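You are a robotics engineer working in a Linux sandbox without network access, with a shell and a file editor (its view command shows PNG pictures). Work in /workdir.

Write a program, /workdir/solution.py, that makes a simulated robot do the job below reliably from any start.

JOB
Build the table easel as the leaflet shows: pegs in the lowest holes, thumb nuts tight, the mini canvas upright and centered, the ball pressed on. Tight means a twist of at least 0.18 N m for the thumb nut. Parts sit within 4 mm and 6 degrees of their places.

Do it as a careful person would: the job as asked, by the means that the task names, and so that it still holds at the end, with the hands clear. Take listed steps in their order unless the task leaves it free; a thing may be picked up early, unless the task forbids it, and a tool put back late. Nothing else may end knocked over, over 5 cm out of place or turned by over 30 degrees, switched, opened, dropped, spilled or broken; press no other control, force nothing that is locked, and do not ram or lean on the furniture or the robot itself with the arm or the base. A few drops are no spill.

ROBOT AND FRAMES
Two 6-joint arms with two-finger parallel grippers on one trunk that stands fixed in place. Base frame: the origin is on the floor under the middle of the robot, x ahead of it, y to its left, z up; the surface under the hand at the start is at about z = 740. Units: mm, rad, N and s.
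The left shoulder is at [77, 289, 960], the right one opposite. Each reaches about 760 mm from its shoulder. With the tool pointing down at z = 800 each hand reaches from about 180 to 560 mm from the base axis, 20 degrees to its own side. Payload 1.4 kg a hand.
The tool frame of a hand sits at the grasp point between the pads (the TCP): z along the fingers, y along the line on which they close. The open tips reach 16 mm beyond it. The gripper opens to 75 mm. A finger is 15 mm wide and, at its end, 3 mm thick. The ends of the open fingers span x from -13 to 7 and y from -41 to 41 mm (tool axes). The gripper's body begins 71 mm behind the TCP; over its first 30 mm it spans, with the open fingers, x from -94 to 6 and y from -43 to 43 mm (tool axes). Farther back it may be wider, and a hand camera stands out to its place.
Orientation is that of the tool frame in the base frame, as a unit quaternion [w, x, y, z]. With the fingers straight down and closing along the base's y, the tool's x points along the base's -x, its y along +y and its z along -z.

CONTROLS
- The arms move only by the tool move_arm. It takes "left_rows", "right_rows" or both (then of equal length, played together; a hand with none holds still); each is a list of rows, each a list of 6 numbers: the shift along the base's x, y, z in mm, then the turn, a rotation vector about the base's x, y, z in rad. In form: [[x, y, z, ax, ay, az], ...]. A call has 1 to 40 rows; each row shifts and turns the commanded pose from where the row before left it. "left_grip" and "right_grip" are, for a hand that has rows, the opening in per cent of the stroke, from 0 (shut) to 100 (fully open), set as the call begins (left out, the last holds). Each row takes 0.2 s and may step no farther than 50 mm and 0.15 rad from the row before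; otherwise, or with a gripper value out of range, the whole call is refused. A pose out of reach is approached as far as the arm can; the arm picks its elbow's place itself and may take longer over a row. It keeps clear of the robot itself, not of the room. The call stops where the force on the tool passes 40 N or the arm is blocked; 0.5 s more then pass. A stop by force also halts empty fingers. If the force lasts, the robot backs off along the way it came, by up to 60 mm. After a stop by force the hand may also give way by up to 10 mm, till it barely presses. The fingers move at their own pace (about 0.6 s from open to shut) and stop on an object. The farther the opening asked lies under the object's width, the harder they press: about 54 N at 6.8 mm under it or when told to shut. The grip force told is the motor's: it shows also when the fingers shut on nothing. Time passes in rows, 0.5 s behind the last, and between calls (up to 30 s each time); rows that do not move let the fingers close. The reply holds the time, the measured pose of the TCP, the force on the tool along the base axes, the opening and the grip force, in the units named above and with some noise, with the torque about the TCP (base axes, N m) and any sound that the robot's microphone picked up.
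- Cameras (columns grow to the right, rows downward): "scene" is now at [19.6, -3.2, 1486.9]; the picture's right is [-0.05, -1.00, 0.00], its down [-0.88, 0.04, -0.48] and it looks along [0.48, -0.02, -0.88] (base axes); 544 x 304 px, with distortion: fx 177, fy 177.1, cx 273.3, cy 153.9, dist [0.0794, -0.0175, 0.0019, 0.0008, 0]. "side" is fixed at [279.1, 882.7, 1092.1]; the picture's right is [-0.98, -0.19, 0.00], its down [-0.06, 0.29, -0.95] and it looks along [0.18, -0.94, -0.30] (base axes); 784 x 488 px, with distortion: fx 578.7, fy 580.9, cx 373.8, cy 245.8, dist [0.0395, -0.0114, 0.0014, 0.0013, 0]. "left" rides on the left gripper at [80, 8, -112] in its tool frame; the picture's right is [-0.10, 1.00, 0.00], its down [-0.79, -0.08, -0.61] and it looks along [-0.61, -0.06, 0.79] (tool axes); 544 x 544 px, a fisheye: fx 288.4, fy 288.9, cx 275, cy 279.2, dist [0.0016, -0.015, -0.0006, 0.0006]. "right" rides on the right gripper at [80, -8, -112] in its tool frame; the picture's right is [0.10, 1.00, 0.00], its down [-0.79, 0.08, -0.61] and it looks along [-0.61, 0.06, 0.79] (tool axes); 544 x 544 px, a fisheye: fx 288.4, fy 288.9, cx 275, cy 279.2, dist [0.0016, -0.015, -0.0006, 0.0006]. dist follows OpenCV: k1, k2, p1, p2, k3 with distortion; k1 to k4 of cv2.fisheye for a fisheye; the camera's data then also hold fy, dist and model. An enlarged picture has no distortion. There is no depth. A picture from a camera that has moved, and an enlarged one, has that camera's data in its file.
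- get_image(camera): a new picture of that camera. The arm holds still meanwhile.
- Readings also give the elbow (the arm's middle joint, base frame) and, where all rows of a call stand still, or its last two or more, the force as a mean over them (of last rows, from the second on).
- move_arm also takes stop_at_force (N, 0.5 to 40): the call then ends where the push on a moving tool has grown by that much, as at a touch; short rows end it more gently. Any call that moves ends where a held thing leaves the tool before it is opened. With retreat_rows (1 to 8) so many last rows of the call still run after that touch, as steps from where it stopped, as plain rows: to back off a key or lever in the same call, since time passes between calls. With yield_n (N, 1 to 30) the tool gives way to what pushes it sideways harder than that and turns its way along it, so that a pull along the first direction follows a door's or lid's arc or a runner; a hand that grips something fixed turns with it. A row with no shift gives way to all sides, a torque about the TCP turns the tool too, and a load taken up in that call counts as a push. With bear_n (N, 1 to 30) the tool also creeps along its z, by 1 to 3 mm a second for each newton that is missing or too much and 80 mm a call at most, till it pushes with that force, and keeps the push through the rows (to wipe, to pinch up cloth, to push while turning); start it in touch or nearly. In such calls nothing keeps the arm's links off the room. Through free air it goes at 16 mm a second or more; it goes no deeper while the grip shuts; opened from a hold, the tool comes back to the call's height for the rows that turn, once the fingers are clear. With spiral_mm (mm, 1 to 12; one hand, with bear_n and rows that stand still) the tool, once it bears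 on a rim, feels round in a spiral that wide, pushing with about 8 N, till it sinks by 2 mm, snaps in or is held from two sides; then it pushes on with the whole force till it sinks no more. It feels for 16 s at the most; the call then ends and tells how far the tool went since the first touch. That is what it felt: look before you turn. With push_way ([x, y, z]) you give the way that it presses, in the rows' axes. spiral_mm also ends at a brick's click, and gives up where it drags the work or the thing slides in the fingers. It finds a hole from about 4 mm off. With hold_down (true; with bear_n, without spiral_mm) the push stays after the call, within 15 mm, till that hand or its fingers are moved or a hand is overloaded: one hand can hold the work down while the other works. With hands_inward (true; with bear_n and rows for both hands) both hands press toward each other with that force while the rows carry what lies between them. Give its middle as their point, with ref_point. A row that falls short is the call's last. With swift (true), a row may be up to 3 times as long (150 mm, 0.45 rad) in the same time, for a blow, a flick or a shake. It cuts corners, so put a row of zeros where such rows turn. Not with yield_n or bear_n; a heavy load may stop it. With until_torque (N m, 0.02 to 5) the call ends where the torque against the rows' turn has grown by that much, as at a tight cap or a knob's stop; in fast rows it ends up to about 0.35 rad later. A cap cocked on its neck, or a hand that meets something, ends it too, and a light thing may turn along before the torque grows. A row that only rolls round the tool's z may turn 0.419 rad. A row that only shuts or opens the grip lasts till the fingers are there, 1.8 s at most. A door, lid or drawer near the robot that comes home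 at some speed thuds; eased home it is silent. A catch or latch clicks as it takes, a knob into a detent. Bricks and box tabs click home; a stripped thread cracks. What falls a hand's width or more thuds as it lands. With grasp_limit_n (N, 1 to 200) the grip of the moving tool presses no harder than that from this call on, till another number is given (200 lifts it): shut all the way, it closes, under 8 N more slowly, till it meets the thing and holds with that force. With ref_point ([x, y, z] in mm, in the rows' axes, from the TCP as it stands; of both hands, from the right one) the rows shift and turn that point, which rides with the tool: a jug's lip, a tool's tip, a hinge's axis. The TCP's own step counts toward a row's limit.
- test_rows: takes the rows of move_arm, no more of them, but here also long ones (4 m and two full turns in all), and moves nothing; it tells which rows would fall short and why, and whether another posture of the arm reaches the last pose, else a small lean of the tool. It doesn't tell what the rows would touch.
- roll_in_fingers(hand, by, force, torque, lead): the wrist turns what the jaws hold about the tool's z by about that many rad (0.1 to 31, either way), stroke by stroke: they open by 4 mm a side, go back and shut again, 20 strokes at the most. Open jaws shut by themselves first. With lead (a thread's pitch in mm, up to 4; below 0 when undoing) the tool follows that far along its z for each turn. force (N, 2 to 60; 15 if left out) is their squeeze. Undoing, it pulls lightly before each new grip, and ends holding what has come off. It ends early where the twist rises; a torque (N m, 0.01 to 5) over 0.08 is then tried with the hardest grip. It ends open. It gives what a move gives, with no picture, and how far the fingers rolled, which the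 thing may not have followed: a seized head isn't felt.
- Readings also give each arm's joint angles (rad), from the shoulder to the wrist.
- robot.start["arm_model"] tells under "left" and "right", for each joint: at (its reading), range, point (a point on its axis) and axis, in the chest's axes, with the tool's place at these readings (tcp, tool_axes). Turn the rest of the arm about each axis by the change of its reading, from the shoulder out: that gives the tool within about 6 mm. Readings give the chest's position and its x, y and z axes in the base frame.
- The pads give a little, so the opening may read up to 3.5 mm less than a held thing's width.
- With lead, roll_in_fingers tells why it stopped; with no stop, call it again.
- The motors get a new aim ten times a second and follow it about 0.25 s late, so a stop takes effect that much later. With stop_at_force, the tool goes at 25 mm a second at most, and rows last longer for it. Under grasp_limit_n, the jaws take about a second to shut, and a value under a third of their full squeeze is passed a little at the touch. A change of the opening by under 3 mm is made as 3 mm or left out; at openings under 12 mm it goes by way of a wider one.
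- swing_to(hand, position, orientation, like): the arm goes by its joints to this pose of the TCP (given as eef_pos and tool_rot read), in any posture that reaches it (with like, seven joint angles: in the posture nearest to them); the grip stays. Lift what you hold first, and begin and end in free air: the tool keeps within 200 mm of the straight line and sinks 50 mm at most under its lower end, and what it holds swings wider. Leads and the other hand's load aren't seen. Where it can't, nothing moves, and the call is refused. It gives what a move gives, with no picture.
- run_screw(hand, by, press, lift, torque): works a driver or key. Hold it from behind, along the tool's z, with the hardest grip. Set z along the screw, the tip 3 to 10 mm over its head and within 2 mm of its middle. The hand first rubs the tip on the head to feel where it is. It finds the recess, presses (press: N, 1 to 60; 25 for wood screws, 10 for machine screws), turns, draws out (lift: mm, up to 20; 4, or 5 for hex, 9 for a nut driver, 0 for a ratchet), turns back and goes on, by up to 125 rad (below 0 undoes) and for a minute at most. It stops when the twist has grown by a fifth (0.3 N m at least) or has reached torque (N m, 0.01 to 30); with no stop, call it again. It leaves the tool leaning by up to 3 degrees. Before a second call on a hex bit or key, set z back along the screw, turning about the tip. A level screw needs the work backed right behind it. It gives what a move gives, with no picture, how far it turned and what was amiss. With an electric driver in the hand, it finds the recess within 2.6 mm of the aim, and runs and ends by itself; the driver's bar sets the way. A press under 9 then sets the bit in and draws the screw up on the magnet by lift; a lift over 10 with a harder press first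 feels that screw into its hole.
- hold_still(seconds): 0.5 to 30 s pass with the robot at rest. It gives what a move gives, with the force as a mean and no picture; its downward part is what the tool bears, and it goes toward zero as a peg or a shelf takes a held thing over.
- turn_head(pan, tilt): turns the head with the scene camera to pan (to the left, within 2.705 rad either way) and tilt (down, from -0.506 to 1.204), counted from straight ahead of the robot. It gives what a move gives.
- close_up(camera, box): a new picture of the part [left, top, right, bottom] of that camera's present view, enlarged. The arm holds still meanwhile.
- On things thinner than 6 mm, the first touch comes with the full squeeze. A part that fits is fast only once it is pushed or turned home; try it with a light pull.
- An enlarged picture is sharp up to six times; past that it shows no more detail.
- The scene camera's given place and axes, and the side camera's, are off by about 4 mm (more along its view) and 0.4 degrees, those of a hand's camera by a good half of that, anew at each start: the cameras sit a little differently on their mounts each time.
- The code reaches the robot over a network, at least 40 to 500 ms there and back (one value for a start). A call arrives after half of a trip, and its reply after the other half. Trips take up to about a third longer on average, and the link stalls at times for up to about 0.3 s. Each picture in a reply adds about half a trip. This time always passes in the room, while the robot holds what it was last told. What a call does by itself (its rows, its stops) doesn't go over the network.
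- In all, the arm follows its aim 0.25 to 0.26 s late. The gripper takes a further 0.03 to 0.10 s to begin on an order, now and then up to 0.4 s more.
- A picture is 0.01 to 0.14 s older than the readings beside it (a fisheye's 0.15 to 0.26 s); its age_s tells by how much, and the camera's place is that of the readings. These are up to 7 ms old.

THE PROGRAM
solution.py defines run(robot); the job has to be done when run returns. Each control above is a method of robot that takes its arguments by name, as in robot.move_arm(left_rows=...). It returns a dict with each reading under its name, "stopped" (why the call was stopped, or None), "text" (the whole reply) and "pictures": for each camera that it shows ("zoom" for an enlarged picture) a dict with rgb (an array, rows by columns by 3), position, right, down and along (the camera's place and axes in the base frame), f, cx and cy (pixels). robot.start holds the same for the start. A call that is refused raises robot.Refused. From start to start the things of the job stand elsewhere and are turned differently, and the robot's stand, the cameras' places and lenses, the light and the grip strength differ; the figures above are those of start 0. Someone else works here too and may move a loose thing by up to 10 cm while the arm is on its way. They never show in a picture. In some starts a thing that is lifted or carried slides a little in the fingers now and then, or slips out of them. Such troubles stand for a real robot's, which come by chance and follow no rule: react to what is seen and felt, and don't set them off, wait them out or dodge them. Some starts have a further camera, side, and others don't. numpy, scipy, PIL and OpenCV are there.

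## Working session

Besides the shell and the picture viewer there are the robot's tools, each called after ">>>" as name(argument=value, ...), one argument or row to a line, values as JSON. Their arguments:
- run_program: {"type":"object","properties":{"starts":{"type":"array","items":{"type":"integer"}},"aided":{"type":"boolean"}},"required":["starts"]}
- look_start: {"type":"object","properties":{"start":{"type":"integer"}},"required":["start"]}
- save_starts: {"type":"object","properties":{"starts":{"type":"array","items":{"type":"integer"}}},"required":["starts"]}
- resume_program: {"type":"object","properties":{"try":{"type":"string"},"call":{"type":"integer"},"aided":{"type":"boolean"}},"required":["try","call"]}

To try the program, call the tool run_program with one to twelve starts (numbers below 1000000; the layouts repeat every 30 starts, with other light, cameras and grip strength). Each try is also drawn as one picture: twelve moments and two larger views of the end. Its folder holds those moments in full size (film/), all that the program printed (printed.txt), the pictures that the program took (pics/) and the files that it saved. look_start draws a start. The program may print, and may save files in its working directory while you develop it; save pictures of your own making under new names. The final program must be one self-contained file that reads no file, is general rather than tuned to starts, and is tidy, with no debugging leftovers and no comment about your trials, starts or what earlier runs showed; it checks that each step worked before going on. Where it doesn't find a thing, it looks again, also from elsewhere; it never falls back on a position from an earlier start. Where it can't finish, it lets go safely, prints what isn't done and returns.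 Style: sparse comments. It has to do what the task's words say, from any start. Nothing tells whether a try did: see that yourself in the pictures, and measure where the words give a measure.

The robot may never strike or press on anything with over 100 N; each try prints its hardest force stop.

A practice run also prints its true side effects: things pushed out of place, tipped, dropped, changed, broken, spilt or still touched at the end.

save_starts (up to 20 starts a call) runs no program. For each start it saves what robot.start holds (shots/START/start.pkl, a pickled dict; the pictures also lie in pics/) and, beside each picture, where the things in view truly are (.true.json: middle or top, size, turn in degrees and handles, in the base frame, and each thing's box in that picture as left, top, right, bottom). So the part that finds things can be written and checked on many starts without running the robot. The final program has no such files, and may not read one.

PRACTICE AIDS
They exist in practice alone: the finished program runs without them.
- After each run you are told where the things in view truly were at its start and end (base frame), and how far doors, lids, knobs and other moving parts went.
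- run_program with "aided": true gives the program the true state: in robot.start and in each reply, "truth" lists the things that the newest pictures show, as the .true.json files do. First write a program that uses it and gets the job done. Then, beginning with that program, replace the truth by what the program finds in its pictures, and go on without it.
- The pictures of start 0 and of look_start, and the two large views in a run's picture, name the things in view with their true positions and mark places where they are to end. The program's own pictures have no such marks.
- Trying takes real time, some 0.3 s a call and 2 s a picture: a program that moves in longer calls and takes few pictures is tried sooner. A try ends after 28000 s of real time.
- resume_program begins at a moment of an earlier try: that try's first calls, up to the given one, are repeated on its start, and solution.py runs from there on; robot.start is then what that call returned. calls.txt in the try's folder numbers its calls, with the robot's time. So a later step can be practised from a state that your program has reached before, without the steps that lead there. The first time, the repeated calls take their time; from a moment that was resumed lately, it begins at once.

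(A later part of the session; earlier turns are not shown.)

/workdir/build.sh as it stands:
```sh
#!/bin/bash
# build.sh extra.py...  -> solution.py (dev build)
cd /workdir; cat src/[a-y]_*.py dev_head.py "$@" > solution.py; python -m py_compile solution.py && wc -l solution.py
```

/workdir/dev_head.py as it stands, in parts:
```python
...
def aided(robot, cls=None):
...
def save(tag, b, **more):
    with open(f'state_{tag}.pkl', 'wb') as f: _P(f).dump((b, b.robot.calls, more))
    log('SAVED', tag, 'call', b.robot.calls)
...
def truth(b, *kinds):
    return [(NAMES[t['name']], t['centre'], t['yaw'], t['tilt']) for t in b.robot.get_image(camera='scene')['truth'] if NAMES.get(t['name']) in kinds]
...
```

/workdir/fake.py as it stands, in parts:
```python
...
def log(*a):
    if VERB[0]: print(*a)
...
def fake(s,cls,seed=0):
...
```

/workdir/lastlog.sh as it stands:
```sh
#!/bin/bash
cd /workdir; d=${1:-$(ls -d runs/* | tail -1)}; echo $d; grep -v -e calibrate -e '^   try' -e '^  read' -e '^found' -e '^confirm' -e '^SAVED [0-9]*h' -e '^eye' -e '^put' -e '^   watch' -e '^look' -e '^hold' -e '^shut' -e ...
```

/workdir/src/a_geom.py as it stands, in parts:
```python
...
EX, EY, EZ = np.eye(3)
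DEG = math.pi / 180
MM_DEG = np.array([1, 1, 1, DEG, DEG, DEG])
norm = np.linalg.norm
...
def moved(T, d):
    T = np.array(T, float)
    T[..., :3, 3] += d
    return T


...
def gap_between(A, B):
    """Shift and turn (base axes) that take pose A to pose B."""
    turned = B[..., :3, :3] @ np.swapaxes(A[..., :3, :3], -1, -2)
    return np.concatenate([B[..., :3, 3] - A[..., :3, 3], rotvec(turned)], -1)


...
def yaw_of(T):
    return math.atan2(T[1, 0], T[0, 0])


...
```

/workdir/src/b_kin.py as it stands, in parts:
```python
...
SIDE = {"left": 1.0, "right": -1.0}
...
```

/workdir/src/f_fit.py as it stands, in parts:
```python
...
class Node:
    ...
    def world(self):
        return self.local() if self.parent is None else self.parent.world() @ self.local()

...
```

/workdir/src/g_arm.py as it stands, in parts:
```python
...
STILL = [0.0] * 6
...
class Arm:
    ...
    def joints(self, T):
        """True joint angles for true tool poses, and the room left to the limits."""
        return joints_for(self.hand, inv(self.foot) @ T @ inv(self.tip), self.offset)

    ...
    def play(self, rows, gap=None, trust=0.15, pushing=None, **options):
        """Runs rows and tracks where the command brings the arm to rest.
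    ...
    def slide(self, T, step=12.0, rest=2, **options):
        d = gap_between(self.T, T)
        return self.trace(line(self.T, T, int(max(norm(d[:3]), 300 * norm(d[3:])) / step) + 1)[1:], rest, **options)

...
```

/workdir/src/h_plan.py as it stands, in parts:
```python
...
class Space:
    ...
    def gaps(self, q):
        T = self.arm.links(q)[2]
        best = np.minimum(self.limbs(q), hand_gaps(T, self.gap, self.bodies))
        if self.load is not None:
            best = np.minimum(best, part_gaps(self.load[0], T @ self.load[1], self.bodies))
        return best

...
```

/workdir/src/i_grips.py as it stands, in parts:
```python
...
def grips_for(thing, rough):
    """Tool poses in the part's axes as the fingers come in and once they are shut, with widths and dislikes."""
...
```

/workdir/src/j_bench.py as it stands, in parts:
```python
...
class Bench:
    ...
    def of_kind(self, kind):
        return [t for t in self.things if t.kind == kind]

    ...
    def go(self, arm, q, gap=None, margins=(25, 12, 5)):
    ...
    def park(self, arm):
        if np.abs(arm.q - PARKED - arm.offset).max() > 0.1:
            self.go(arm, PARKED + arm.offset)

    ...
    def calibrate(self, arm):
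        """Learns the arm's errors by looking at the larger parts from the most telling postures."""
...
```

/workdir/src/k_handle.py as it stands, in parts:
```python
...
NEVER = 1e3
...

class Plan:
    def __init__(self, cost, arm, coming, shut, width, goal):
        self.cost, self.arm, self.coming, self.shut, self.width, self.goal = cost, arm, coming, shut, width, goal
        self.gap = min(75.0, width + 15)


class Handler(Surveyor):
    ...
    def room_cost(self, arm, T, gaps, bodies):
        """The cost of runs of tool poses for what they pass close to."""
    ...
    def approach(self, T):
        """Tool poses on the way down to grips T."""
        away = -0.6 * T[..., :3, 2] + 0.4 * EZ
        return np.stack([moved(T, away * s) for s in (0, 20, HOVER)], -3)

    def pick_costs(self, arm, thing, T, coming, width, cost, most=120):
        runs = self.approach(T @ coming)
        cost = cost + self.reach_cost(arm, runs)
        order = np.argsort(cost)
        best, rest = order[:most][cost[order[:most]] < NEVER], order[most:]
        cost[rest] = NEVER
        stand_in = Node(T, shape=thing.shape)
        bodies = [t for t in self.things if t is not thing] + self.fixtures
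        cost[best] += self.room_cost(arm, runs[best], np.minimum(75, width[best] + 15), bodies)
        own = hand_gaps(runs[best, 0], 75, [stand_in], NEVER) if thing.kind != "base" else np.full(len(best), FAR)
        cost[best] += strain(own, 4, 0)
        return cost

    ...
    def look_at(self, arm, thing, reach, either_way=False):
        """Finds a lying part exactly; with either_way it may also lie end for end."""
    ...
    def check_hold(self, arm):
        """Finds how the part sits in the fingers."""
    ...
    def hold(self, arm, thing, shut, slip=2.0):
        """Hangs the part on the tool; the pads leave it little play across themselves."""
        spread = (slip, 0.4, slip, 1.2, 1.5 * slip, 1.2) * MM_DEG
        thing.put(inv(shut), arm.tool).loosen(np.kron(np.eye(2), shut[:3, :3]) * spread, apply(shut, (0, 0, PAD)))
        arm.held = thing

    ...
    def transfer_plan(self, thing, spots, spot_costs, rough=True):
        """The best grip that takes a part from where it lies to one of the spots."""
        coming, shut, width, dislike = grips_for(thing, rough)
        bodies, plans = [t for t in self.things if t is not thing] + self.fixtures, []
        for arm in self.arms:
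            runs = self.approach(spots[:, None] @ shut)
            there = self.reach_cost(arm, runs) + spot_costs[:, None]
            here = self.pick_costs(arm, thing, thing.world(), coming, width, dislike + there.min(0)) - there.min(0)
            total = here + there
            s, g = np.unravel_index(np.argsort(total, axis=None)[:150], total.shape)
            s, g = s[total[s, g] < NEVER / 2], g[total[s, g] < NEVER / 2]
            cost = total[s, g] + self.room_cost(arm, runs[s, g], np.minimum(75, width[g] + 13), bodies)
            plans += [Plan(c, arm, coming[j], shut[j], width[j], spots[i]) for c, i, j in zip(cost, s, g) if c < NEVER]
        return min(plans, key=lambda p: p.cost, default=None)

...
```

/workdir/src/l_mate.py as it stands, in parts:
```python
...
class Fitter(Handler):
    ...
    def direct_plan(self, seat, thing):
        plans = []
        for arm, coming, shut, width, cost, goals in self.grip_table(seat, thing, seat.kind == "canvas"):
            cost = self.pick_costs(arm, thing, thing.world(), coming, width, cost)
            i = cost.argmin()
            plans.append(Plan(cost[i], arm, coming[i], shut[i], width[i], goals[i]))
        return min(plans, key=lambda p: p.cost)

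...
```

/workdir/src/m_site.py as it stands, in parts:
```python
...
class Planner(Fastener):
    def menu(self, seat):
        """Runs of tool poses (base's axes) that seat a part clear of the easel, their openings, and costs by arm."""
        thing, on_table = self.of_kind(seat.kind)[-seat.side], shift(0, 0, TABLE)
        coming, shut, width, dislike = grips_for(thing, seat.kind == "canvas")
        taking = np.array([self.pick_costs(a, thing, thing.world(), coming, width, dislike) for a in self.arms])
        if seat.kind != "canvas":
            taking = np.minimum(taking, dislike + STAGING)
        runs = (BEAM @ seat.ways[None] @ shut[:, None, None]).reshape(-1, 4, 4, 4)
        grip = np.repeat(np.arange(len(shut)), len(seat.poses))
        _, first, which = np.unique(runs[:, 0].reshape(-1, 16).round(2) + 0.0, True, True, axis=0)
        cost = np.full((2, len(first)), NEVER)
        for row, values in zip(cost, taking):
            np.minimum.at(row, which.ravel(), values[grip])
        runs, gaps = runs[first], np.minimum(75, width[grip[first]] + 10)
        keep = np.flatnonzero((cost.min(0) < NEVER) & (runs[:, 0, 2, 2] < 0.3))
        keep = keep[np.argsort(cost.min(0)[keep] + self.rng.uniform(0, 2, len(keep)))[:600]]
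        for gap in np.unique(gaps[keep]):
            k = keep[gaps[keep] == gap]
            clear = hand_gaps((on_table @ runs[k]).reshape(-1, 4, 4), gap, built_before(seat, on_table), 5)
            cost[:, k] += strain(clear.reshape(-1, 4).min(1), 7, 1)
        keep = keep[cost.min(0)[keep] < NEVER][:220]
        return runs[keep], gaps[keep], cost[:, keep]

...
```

```bash
cd /workdir && ls runs | tail -12; ./lastlog.sh runs/029_start8 | head -90 | cut -c1-200
```

```text
019_start3
020_start3
021_start3
022_start3
023_start3
024_start3
025_start3
026_start3
027_start3
028_start3
029_start1
029_start8
runs/029_start8
head [-1.82  1.58  0.33  0.1   0.12 -0.07] [np.float64(0.92), np.float64(0.96), np.float64(0.98), np.float64(0.99), np.float64(0.84), np.float64(0.97), np.float64(0.94), np.float64(0.82), np.float64(0
SAVED p call 48
SITE [324.5   0.  740. ] 150.0 23.796152357706436
BASE ('left', np.float64(0.0))
SAVED 0 call 81
DIRECT upright left 0.82 [[-0.0, 1.0, 0.0, 0.0], [0.13, 0.0, 0.99, -10.65], [0.99, 0.0, -0.13, 73.4]]
line up [0.]
w1 sight [ 1.82  2.21 39.5   0.11  0.55 -0.62] at 24.0 [-2.63  0.48  0.97]
w2 sight [-0.57  2.46 30.09  0.25  0.17 -0.09] at 24.0 [-2.9  0.6  0.6]
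w3 sight [ 1.09  0.97 25.57 -0.01 -0.25  0.21] at 24.0 [ 2.1  0.2 -2. ]
w4 sight [ 0.89  0.59 25.71 -0.09 -0.25  0.21] at 24.0 [ 0.3  0.7 -1.1]
w5 sight [-0.32  0.12 24.6   0.16 -0.    0.26] at 24.0 [-2.2 -0.2  1.5]
w6 sight [-0.38  0.04 24.6   0.41 -0.17  0.38] at 24.0 [-4.1  0.3  3.5]
MISS
w7 sight [ 0.43 -0.77 28.44 -0.41 -0.27  0.19] at 24.0 [-0.1  0.1 -0.1]
w8 sight [ 0.17 -0.29 24.58  0.3  -0.33  0.29] at 24.0 [ 0.9 -0.7  1.4]
w9 sight [ 0.11  0.24 24.62  0.64 -0.39  0.38] at 24.0 [-2.9  0.8  3.7]
MISS
w10 sight [ 0.95  0.47 28.48 -0.87  0.06  0.03] at 24.0 [ 0.2 -0.7 -1. ]
w11 sight [ 0.42  1.44 22.6   0.31 -0.21  0.18] at 24.0 [-3.1 -0.8  2.1]
w12 sight [ 0.73  0.03 21.83 -0.31 -0.53 -0.01] at 24.0 [-3.7 -1.7  2.4]
w13 sight [ 0.49  0.68 11.22  2.   -1.12  1.12] at 8 [-3.06  1.66  6.35]
w14 sight [ 0.08  2.34 10.63  3.37 -1.24  1.08] at 8 [-3.65  2.4   7.64]
w15 sight [-0.11  2.79  9.8   3.35 -0.92  1.13] at 8 [0.93 2.36 7.72]
HOME False
w16 seated [-0.06  0.61  9.78 -1.12 -0.53 -0.87]
SAVED 1 call 151
CLOCK 201 30
DIRECT upright left 0.82 [[-0.0, 1.0, 0.0, 0.0], [0.13, 0.0, 0.99, -10.65], [0.99, 0.0, -0.13, 73.4]]
line up [0.]
w17 sight [-1.12  1.25 41.02 -0.36  0.34  0.1 ] at 24.0 [-0.55  0.13  0.7 ]
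w18 sight [ 0.59  1.95 29.97 -0.03 -0.22 -0.37] at 24.0 [-1.9  0.1  0.9]
w19 sight [ 0.69 -0.15 26.25 -0.31  0.14  0.34] at 24.0 [ 1.2 -0.2 -0.9]
w20 sight [ 0.28  0.08 21.45 -0.44  0.03  0.47] at 24.0 [-1.8 -0.4  0.6]
w21 sight [ 0.59  0.14  0.25  0.38 -0.73  0.64] at 8 [-2.93 -0.89  2.33]
HOME True
w22 seated [ 0.28  0.16  0.57  0.06 -0.12 -0.21]
SAVED 2 call 186
CLOCK 249 32
DIRECT peg right 1000.74 [[-0.0, -1.0, 0.0, -0.0], [-0.0, 0.0, 1.0, -10.96], [-1.0, 0.0, -0.0, 3.0]]
STAGED ('right', np.float64(2.36), array([ 390.68, -301.97,  747.04]))
DIRECT peg right 1.62 [[-0.0, 1.0, 0.0, -0.0], [-0.13, -0.0, 0.99, -11.6], [0.99, -0.0, 0.13, 1.47]]
line up [0.07]
w23 sight [ -2.38 -43.72  -2.24  -1.15  -0.29   0.87] at 24.8 [-1.17 -2.03  0.27]
w24 sight [ -0.78 -30.13   1.16  -0.33   0.19  -1.3 ] at 24.8 [-4.8 -5.8  1.1]
w25 sight [ -1.44 -27.61  -0.52  -0.45   0.13  -0.27] at 24.8 [ 1.1  0.3 -1.1]
w26 sight [ -0.4  -29.61   0.67  -0.55   0.29   0.18] at 24.8 [-3.1 -2.4 -0.3]
w27 sight [  0.11 -24.66   0.39  -0.88   0.26   0.41] at 24.8 [-4.4 -5.3  0. ]
w28 sight [ -0.39 -24.48  -0.64  -0.62   0.18   0.33] at 24.8 [2.6 3.3 1.2]
MISS
w29 sight [ -0.5  -30.03   0.09  -0.44   0.18  -0.24] at 24.8 [ 2.2  3.5 -0.3]
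w30 sight [ -0.49 -24.4    1.96  -0.83   0.26   0.14] at 24.8 [-3.6 -3.5 -0.3]
w31 sight [ -0.93 -24.32  -0.13  -0.55   0.3    0.08] at 24.8 [2.4 4.  1.2]
MISS
w32 sight [ -0.8  -29.47  -0.92   0.25   0.13   0.02] at 24.8 [ 2.9  4.4 -0.3]
w33 sight [ -0.77 -29.12  -0.27  -0.3    0.32   0.03] at 24.8 [ 1.8  2.8 -0.7]
w34 sight [ -0.08 -24.35   0.56  -0.63   0.18  -0.25] at 24.8 [-1.4 -0.7  0.2]
w35 sight [ -1.02 -24.33  -1.23  -0.78   0.27   0.14] at 24.8 [2.3 4.  0.9]
MISS
w36 sight [ -0.6  -30.35   0.17  -0.12   0.06  -0.3 ] at 24.8 [2.5 2.8 0.3]
w37 sight [ -1.6  -24.33  -0.61  -0.51   0.29  -0.18] at 24.8 [2.2 4.1 0.8]
w38 sight [ -2.03 -24.32  -0.76  -0.87   0.42   0.17] at 24.8 [ 4.1  4.5 -1.1]
MISS
w39 sight [ -1.39 -29.75  -0.53   0.21   0.15   0.  ] at 24.8 [ 0.8  1.2 -0.5]
w40 sight [ -1.3  -29.32  -0.22   0.2    0.26  -0.03] at 24.8 [-0.9 -1.4 -0.5]
w41 sight [ -0.78 -24.38  -0.48  -0.98   0.53  -0.08] at 24.8 [ 2.4  4.  -1.1]
w42 sight [ -1.43 -24.34   1.41  -1.     0.14   0.17] at 24.8 [-1.5 -2.2 -1. ]
MISS
w43 sight [ -0.84 -29.45   0.66   0.03   0.16  -0.21] at 24.8 [ 3.   4.  -1.2]
w44 sight [ -1.26 -24.28   0.37  -0.3    0.32   0.06] at 24.8 [ 2.   3.9 -0.9]
w45 sight [ -1.08 -24.28   0.15  -0.81   0.21   0.06] at 24.8 [2.4 3.5 0.9]
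MISS
w46 sight [ -0.77 -30.55  -0.38  -0.33   0.09  -0.22] at 24.8 [3.3 4.9 0.4]
w47 sight [ -0.84 -24.27  -1.35  -0.61   0.27  -0.28] at 24.8 [4.7 5.4 0.1]
w48 sight [ -2.06 -24.24  -0.46  -0.51   0.3    0.34] at 24.8 [2.5 3.6 0.5]
MISS
w49 sight [ -0.56 -29.79  -1.51  -0.37   0.24  -0.01] at 24.8 [2.4 2.7 0.3]
w50 sight [ -1.07 -24.29   1.91  -0.19   0.36  -0.09] at 24.8 [-3.4 -4.2 -0.9]
w51 sight [ -1.93 -24.29  -2.31  -0.34   0.53  -0.15] at 24.8 [ 3.4  3.9 -0.5]
MISS
TROUBLE the peg doesn't go in 
SAVED t296 call 296
DIRECT peg right 1.85 [[-0.0, 1.0, 0.0, -0.0], [-0.13, -0.0, 0.99, -11.6], [0.99, -0.0, 0.13, 1.47]]
w52TROUBLE the peg isn't where it was 
SAVED t317 call 317
DIRECT peg right 4.46 [[-0.0, 1.0, 0.0, -0.0], [-0.13, -0.0, 0.99, -11.6], [0.99, -0.0, 0.13, 1.47]]
STAGED ('right', np.float64(2.59), array([ 365.72, -324.41,  747.04]))
line up [1.5]
w53 sight [ -0.77 -44.46  -0.43   1.16   0.42   0.25] at 24.8 [-2.82 -4.56  0.  ]
```

```bash
cd /workdir && for d in runs/029_start1 runs/029_start8; do wc -l $d/calls.txt; awk '{print $2,$3,$4}' $d/calls.txt | head -3; grep -c close_up $d/calls.txt; grep -c get_image $d/calls.txt; tail -1 $d/calls.txt; grep CLOCK $d/log.txt | tr '\n' ' '; done
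```

```text
961 runs/029_start1/calls.txt
4.6 s move_arm
9.7 s move_arm
10.9 s turn_head
373
29
961 1926.8 s move_arm
CLOCK 212 30 CLOCK 302 34 CLOCK 375 42 CLOCK 421 46 CLOCK 673 69 CLOCK 736 73 CLOCK 922 83 CLOCK 1114 92 CLOCK 1172 97 571 runs/029_start8/calls.txt
4.1 s move_arm
9.4 s move_arm
10.9 s turn_head
199
18
571 1003.6 s move_arm
CLOCK 201 30 CLOCK 249 32 
```

```bash
cd /workdir && grep -n -B7 -e "held badly" runs/029_start1/log.txt runs/029_start8/log.txt | cut -d/ -f2- | grep -v -e calibrate | cut -c1-200 | head -40; echo; grep -n -B8 -A12 "missed the canvas" runs/029_start1/log.txt | cut -c1-220 | head -50
```

```text
029_start1/log.txt-288-hold upright 0.96 [-0.02 -0.03  0.72  0.25  0.12 -0.05] 15.0
029_start1/log.txt-289-line up [0.]
029_start1/log.txt-290-hold upright 0.76 [-0.12 -1.81  0.09 -1.71 -0.26 -0.06] 15.0
029_start1/log.txt-291-line up [0.]
029_start1/log.txt-292-hold upright 0.77 [ 0.1   0.33  1.89 -3.16  0.02  0.06] 15.0
029_start1/log.txt-293-line up [1.32]
029_start1/log.txt-294-hold upright 0.84 [ 0.06  3.09 -4.35 -1.21  0.    0.1 ] 15.0
029_start1/log.txt:295:TROUBLE the upright is held badly 
--
029_start8/log.txt-474-DIRECT peg right 1.66 [[0.0, 1.0, 0.0, -0.0], [0.0, -0.0, 1.0, -10.96], [1.0, 0.0, -0.0, 3.0]]
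029_start8/log.txt-475-look peg 0.94 [1.43 0.33 1.41] [ 0.73 -0.   -1.54 -0.   -0.24  0.  ] [ 0.07 -0.05  0.6   0.    0.   -0.  ]
029_start8/log.txt-476-look peg 0.95 [1.44] [-0.13  0.    0.06  0.    0.01 -0.  ] [-0.02  0.04  0.27 -0.   -0.01  0.  ]
029_start8/log.txt-477-at grip [-0.22  0.12  0.14  0.02  0.27 -0.01] None [-1.13  0.18  1.34]
029_start8/log.txt-478-shut 12.8 14 [ 2.24  0.35 -0.15]
029_start8/log.txt-479-hold peg 0.94 [ 0.33 -1.36 -1.78  1.62 -0.22 -0.24] 12.8
029_start8/log.txt-480-line up [1000.]
029_start8/log.txt:481:TROUBLE the peg is held badly 
--
029_start8/log.txt-496-DIRECT peg right 1.66 [[0.0, 1.0, 0.0, -0.0], [0.0, -0.0, 1.0, -10.96], [1.0, 0.0, -0.0, 3.0]]
029_start8/log.txt-497-look peg 0.95 [1.44 0.51 1.42] [ 1.15 -0.   -1.42  0.    0.26 -0.  ] [ 0.06 -0.05  0.03  0.   -0.   -0.  ]
029_start8/log.txt-498-look peg 0.95 [1.44] [-0.01  0.    0.01  0.    0.04 -0.  ] [-0.01  0.01 -0.05 -0.   -0.01  0.  ]
029_start8/log.txt-499-at grip [-0.55 -0.43  0.28 -0.06  0.08  0.02] None [ 0.07 -0.07  1.12]
029_start8/log.txt-500-shut 12.8 14 [-0.43  0.18  1.07]
029_start8/log.txt-501-hold peg 0.95 [ 0.31 -0.56 -1.21  1.34 -0.86 -0.17] 12.8
029_start8/log.txt-502-line up [1000.]
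029_start8/log.txt:503:TROUBLE the peg is held badly 

899- seated [-0.34 -0.44  0.39 -0.33 -0.09  0.11]
900-SAVED 9 call 880
901-CLOCK 1172 97
902-DIRECT canvas left 9.6 [[0.79, 0.0, -0.61, 37.87], [0.0, -1.0, 0.0, 0.0], [-0.61, -0.0, -0.79, 139.35]]
903-look canvas 0.92 [1.13] [-5.83  0.96  0.    0.    0.    0.62] [-0.57 -1.06 -1.01 -0.07  0.25 -0.18]
904-look canvas 0.94 [1.16] [-0.35  0.36  0.    0.    0.    0.03] [ 0.52  0.72  0.42 -0.01  0.04 -0.03]
905-at grip [ 1.78  0.14  6.    0.24 -0.65 -0.03] None [-5.26 -1.18  4.12]
906-shut 25.9 18 [-2.36 -1.6   8.02]
907:TROUBLE the fingers missed the canvas 
908-SAVED t888 call 888
909-confirm base 0.8 0.98
910-confirm canvas 0.44 0.33
911-confirm holder 0.29 0.72
912-confirm block 0.97 0.96
913-confirm clamp 0.93 0.98
914-confirm ball 0.82 1.0
915-   try canvas 0 0.53 [932.01 441.01] 111 0.47
916-   try canvas 0 0.53 [791.97 387.25] -69 0.5
917-   try canvas 0 0.51 [905.11 320.94] 15 0.49
918-   try canvas 0 0.51 [866.29 465.82] -165 0.46
919-   try canvas 1 0.53 [791.86 387.19] 111 0.65
```

```bash
cd /workdir && cat t_pick.py fake.py lib.py | head -120; ls runs/029_start1 | head -20; ls runs/029_start1/pics | tail -3
```

```text
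exec(open('/workdir/fake.py').read())
for s in map(int,sys.argv[1:]):
    b=fake(s,Planner,1); out=[]
    for t in b.things:
        if t.kind not in GRIPS: continue
        coming, shut, width, dislike = grips_for(t, True)
        c=[b.pick_costs(a,t,t.world(),coming,width,dislike).min() for a in b.arms]
        if min(c)>3 or middle(t)[0]<235: out.append((t.kind,middle(t)[:2].round().tolist(),round(yaw_of(t.T)/DEG),np.round(c,1).tolist()))
    print(s,round(b.edge),out,flush=True)
exec(open('/workdir/lib.py').read())
VERB=[False]
def log(*a):
    if VERB[0]: print(*a)
def show(*a): pass
class FakeRobot:
    class Refused(Exception): pass
    def __init__(self,s):
        self.start=pickle.load(open(f'/workdir/shots/{s}/start.pkl','rb')); self.r={k:v for k,v in self.start.items() if k!='pictures'}; self.r['stopped']=None
        self.T={h:from_reading(self.start[h+'_eef_pos'],self.start[h+'_tool_rot']) for h in SIDE}; self.t=0
    def move_arm(self,**kw):
        for h in SIDE:
            for row in kw.get(h+'_rows',[]): self.T[h]=stepped(self.T[h],np.array(row)); self.t+=.2
            if h+'_grip' in kw: self.r[h+'_finger_gap']=kw[h+'_grip']*.75
            q=Rotation.from_matrix(self.T[h][:3,:3]).as_quat(); self.r[h+'_eef_pos']=self.T[h][:3,3]; self.r[h+'_tool_rot']=[q[3],*q[:3]]
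        self.t+=.8
        return dict(self.r)
def fake(s,cls,seed=0):
    b=cls(FakeRobot(s)); rng=np.random.default_rng(seed*100+s)
    b.things=[new_thing(NAMES[t['name']],truth_pose(t),1,1) for t in layout(s)]
    x=b.of_kind('block')[0].T[0,3]+340; b.edge=x-435
    b.fixtures=[Node(np.eye(4),shape=Shape(WHITE).solid([(x+40+a,y,z) for y in (-400,300) for a,z in ((0,740),(150,1010),(250,740))]).done())]
    for a in b.arms:
        a.x=np.clip(rng.normal(size=24),-1.6,1.6)*(seed>0); a.foot,a.tip,a.offset,a.sag=a._unpack(a.x); a._locate(); a.follow([PARKED+a.offset])
    return b
import glob,pickle,json,time,sys,os
for _f in sorted(glob.glob('/workdir/src/[a-y]_*.py')): exec(compile(open(_f).read(),_f,'exec'))
np.set_printoptions(precision=2,suppress=True,linewidth=170)
NAMES={'easel base':'base','easel upright':'upright','ledge peg':'peg','canvas ledge':'ledge','cross rail':'rail','thumb nut':'nut','easel mast':'mast','mini canvas':'canvas','canvas clamp':'clamp','mast ball':'ball','canvas holder':'holder','peg holder':'block'}
def truth_pose(t):
    T=pose(t['centre'],rot(EZ*t['yaw']*DEG)@rot(EX*t['tilt']*DEG))
    if t['name']=='mini canvas': return T@turn(EX,-math.pi/2)@shift(0,0,-75)
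    if t['name']=='ledge peg': T=T@turn(EX,math.pi)
    return T@shift(0,0,-t['size'][2]/2)
def overlay(fit,view,scale=1):
    im=cv2.resize(view.rgb,None,fx=scale,fy=scale,interpolation=cv2.INTER_CUBIC)
    for t in fit.traces:
        if t.view is not view: continue
        uv=t.uv+t.offsets()[:,None]*t.across
        for p,h in zip((uv+.5)*scale-.5,t.hit):
            cv2.circle(im,tuple(int(round(c*16)) for c in p),14,(0,255,0) if h>.3 else (255,0,255),-1,cv2.LINE_AA,4)
    return im
def layout(s):
    out={}
    for f in glob.glob(f'/workdir/shots/{s}/pics/*.true.json'):
        for t in json.load(open(f))['things']:
            if t['name'] in NAMES: out[(t['name'],tuple(t['centre']))]=t
    return list(out.values())
calls.txt
film
film.png
log.txt
pics
printed.txt
solution.py
state_0.pkl
state_0h.pkl
state_1.pkl
state_1h.pkl
state_2.pkl
state_2h.pkl
state_3.pkl
state_3h.pkl
state_4.pkl
state_4h.pkl
state_5.pkl
state_5h.pkl
state_6.pkl
993_left.png
997_left.json
997_left.png
```

```bash
cd /workdir && sed -n '878,892p' runs/029_start1/calls.txt; ls runs/029_start1/pics | grep png | sort -n | awk -F_ '$1>=875 && $1<=930' | tr '\n' ' '; cat runs/029_start1/printed.txt | tail -20
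```

```text
878 1699.7 s close_up
879 1699.9 s close_up
880 1703.9 s move_arm
881 1714.8 s move_arm
882 1716.9 s move_arm
883 1717.0 s close_up
884 1718.8 s move_arm
885 1719.0 s close_up
886 1721.4 s move_arm
887 1722.8 s move_arm
888 1724.5 s move_arm
889 1725.9 s move_arm
890 1728.4 s move_arm
891 1730.1 s move_arm
892 1735.9 s move_arm
877_zoom.png 884_zoom.png 887_zoom.png 891_zoom.png 893_zoom.png 897_zoom.png 900_zoom.png 902_zoom.png 903_zoom.png 907_zoom.png 908_zoom.png 910_zoom.png 911_zoom.png 916_zoom.png 917_zoom.png 919_zoom.png 920_zoom.png 924_zoom.png 925_zoom.png 927_zoom.png 928_zoom.png 930_zoom.png   File "solution.py", line 2186, in install
    self.insert(seat)
    ~~~~~~~~~~~^^^^^^
  File "solution.py", line 2164, in insert
    arm = self.fetch(seat)
  File "solution.py", line 1894, in fetch
    plan, thing = min(((self.direct_plan(seat, t), t) for t in loose), key=lambda p: p[0].cost)
                  ~~~^^^^^^^^^^^^^^^^^^^^^^^^^^^^^^^^^^^^^^^^^^^^^^^^^^^^^^^^^^^^^^^^^^^^^^^^^^
  File "solution.py", line 1894, in <genexpr>
    plan, thing = min(((self.direct_plan(seat, t), t) for t in loose), key=lambda p: p[0].cost)
                        ~~~~~~~~~~~~~~~~^^^^^^^^^
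  File "solution.py", line 1867, in direct_plan
    for arm, coming, shut, width, cost, goals in self.grip_table(seat, thing, seat.kind == "canvas"):
                                                 ~~~~~~~~~~~~~~~^^^^^^^^^^^^^^^^^^^^^^^^^^^^^^^^^^^^
  File "solution.py", line 1858, in grip_table
    coming, shut, width, dislike = grips_for(thing, rough)
                                   ~~~~~~~~~^^^^^^^^^^^^^^
  File "solution.py", line 1014, in grips_for
    raise Trouble(f"the {thing.kind} lies so that it can't be taken")
<run_path>.Trouble: the canvas lies so that it can't be taken
```

View /workdir/runs/029_start1/film.png

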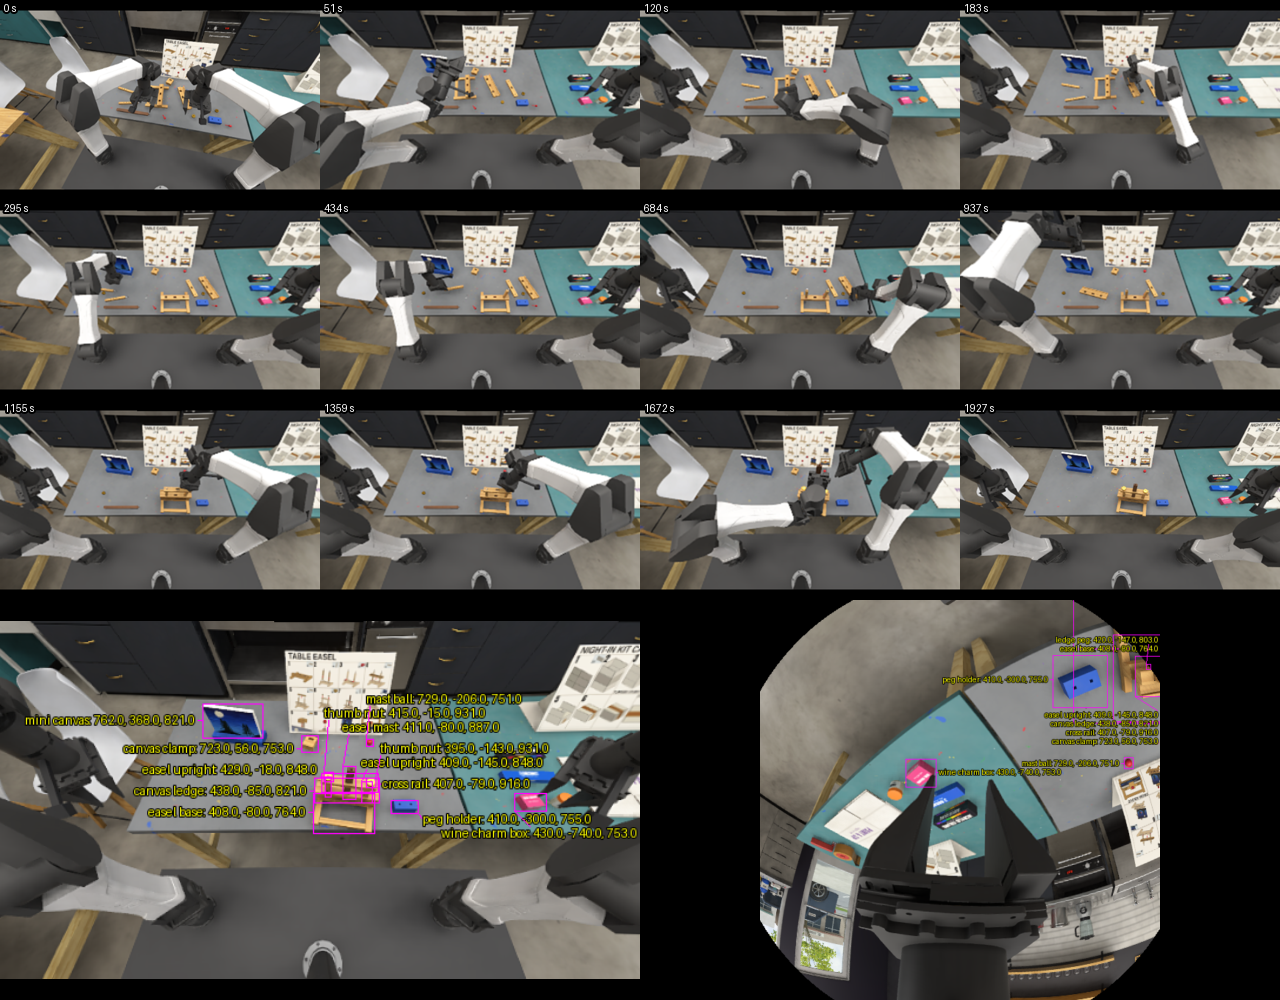

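```bash
cd /workdir && cat > t_canvas.py <<'E'
exec(open('/workdir/fake.py').read())
for s in range(20):
    b=fake(s,Planner,0); t=b.of_kind('canvas')[0]; T=t.world()
    coming, shut, width, dislike = grips_for(t, True)
    out=[]
    for a in b.arms:
        c=b.pick_costs(a,t,T,coming,width,dislike); i=c.argmin()
        root=np.array([60,300*SIDE[a.hand],960]); d=(T[:3,3]-root)@T[:3,1]
        if c[i]<NEVER: out.append((a.hand,round(c[i],1),'d',round(d),'D',round(norm((T[:3,3]-root)[:2])),'lean',round(math.asin(coming[i][1,2])/DEG),'x',round(shut[i][0,3]),'pitch',round(math.asin(shut[i][0,2])/DEG)))
    print(s,T[:2,3].round(),round(yaw_of(T)/DEG),*out)
E
python t_canvas.py 2>&1 | sed 's/np.float64//g'
```

```text
0 [553. 322.] -78 ('left', (2.4), 'd', 487, 'D', 493, 'lean', 12, 'x', 0, 'pitch', 0)
1 [738. 366.] -99 ('left', (9.2), 'd', 659, 'D', 681, 'lean', 31, 'x', 5, 'pitch', -38)
2 [721. 381.] -85 ('left', (8.3), 'd', 666, 'D', 666, 'lean', 40, 'x', -1, 'pitch', 8)
3 [600. 466.] -121 ('left', (0.7), 'd', 377, 'D', 565, 'lean', 0, 'x', 5, 'pitch', -38)
4 [652. 497.] -114 ('left', (1.0), 'd', 461, 'D', 624, 'lean', 0, 'x', 7, 'pitch', -60)
5 [611. 493.] -63 ('left', (4.8), 'd', 579, 'D', 584, 'lean', 24, 'x', 0, 'pitch', 0)
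6 [614. 456.] -71 ('left', (4.8), 'd', 575, 'D', 576, 'lean', 24, 'x', 0, 'pitch', 0)
7 [510. 468.] -108 ('left', (0.4), 'd', 376, 'D', 480, 'lean', 0, 'x', 3, 'pitch', -22)
8 [582. 366.] -84 ('left', (2.6), 'd', 526, 'D', 526, 'lean', 12, 'x', 0, 'pitch', 0)
9 [678. 510.] -118 ('left', (1.8), 'd', 447, 'D', 653, 'lean', 0, 'x', 7, 'pitch', -60)
10 [537. 400.] -73 ('left', (2.4), 'd', 485, 'D', 487, 'lean', 12, 'x', 0, 'pitch', 0)
11 [508. 489.] -91 ('left', (0.3), 'd', 445, 'D', 486, 'lean', 0, 'x', 2, 'pitch', -15)
12 [591. 535.] -82 ('left', (4.8), 'd', 559, 'D', 581, 'lean', 24, 'x', 0, 'pitch', 0)
13 [709. 358.] -102 ('left', (7.2), 'd', 623, 'D', 652, 'lean', 24, 'x', 5, 'pitch', -41)
14 [550. 408.] -115 ('left', (0.4), 'd', 398, 'D', 502, 'lean', 0, 'x', 3, 'pitch', -22)
15 [577. 428.] -109 ('left', (0.7), 'd', 447, 'D', 533, 'lean', 0, 'x', 5, 'pitch', -38)
16 [685. 443.] -89 ('left', (7.0), 'd', 627, 'D', 641, 'lean', 32, 'x', 1, 'pitch', -8)
17 [597. 306.] -87 ('left', (4.1), 'd', 537, 'D', 537, 'lean', 12, 'x', 0, 'pitch', 0)
18 [586. 461.] -82 ('left', (4.8), 'd', 543, 'D', 550, 'lean', 24, 'x', 0, 'pitch', 0)
19 [534. 419.] -121 ('left', (0.4), 'd', 345, 'D', 489, 'lean', 0, 'x', 3, 'pitch', -22)
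```

```bash
cd /workdir && python - <<'E'
import re
p='src/k_handle.py'; s=open(p).read()
s=s.replace('''class Plan:
    def __init__(self, cost, arm, coming, shut, width, goal):
        self.cost, self.arm, self.coming, self.shut, self.width, self.goal = cost, arm, coming, shut, width, goal
        self.gap = min(75.0, width + 15)
''','''def skew_of(coming, shut):
    return np.arccos(np.clip((coming[..., :3, 1] * shut[..., :3, 1]).sum(-1), -1, 1))


def opening(coming, shut, width):
    return np.minimum(75.0, width + 15 + 8 * np.round(5 * skew_of(coming, shut)))


class Plan:
    def __init__(self, cost, arm, coming, shut, width, goal):
        self.cost, self.arm, self.coming, self.shut, self.width, self.goal = cost, arm, coming, shut, width, goal
        self.gap = float(opening(coming, shut, width))
''')
s=s.replace('''    def pick_costs(self, arm, thing, T, coming, width, cost, most=120):
        runs = self.approach(T @ coming)''','''    def pick_costs(self, arm, thing, coming, gaps, cost, most=120):
        T = thing.world()
        runs = self.approach(T @ coming)''')
s=s.replace("self.room_cost(arm, runs[best], np.minimum(75, width[best] + 15), bodies)\n        own","self.room_cost(arm, runs[best], gaps[best], bodies)\n        own")
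s=s.replace("here = self.pick_costs(arm, thing, thing.world(), coming, width, dislike + there.min(0)) - there.min(0)","here = self.pick_costs(arm, thing, coming, opening(coming, shut, width), dislike + there.min(0)) - there.min(0)")
open(p,'w').write(s)
p='src/l_mate.py'; s=open(p).read()
s=s.replace("cost = self.pick_costs(arm, thing, thing.world(), coming, width, cost)","cost = self.pick_costs(arm, thing, coming, opening(coming, shut, width), cost)")
open(p,'w').write(s)
p='src/m_site.py'; s=open(p).read()
s=s.replace("self.pick_costs(a, thing, thing.world(), coming, width, dislike)","self.pick_costs(a, thing, coming, opening(coming, shut, width), dislike)")
open(p,'w').write(s)
E
sed -i 's/b.pick_costs(a,t,T,coming,width,dislike)/b.pick_costs(a,t,coming,opening(coming,shut,width),dislike)/' t_canvas.py
sed -i 's/b.pick_costs(a,t,t.world(),coming,width,dislike)/b.pick_costs(a,t,coming,opening(coming,shut,width),dislike)/' t_pick.py
cat > x11.py <<'E'
def run(robot):
    b = aided(robot, Builder); arm = b.arms[0]
    b.calibrate(arm); b.park(arm)
    thing = b.of_kind('canvas')[0]
    coming, shut, width, dislike = grips_for(thing, True)
    c = b.pick_costs(arm, thing, coming, opening(coming, shut, width), dislike); i = c.argmin()
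    plan = Plan(c[i], arm, coming[i], shut[i], width[i], None)
    log('PLAN', c[i], plan.gap, skew_of(plan.coming, plan.shut) / DEG)
    tr = lambda tag: log(tag, arm.gap, arm.force, truth(b, 'canvas', 'holder'))
    b.go(arm, arm.joints(b.approach(thing.world() @ plan.coming)[-1])[0], plan.gap)
    b.look_at(arm, thing, 14)
    arm.slide(b.approach(thing.world() @ plan.coming)[1], trust=0.4)
    b.look_at(arm, thing, 5)
    arm.slide(thing.world() @ plan.coming, 6, stop_at_force=14)
    log("at grip", gap_between(thing.world() @ plan.coming, arm.T) / MM_DEG, arm.stopped, arm.force)
    tr('there'); save('there', b, plan=plan)
    arm.play([STILL] * 9, 0, grasp_limit_n=10)
    tr('gentle')
    b.hold(arm, thing, plan.shut)
    for k in range(3):
        arm.slide(moved(arm.T, 14 * EZ), 5); tr('lift')
    arm.play([STILL] * 5, 0, grasp_limit_n=200)
    tr('firm')
    b.check_hold(arm)
    tr('end')
E
./build.sh x11.py
```

```text
2333 solution.py
```

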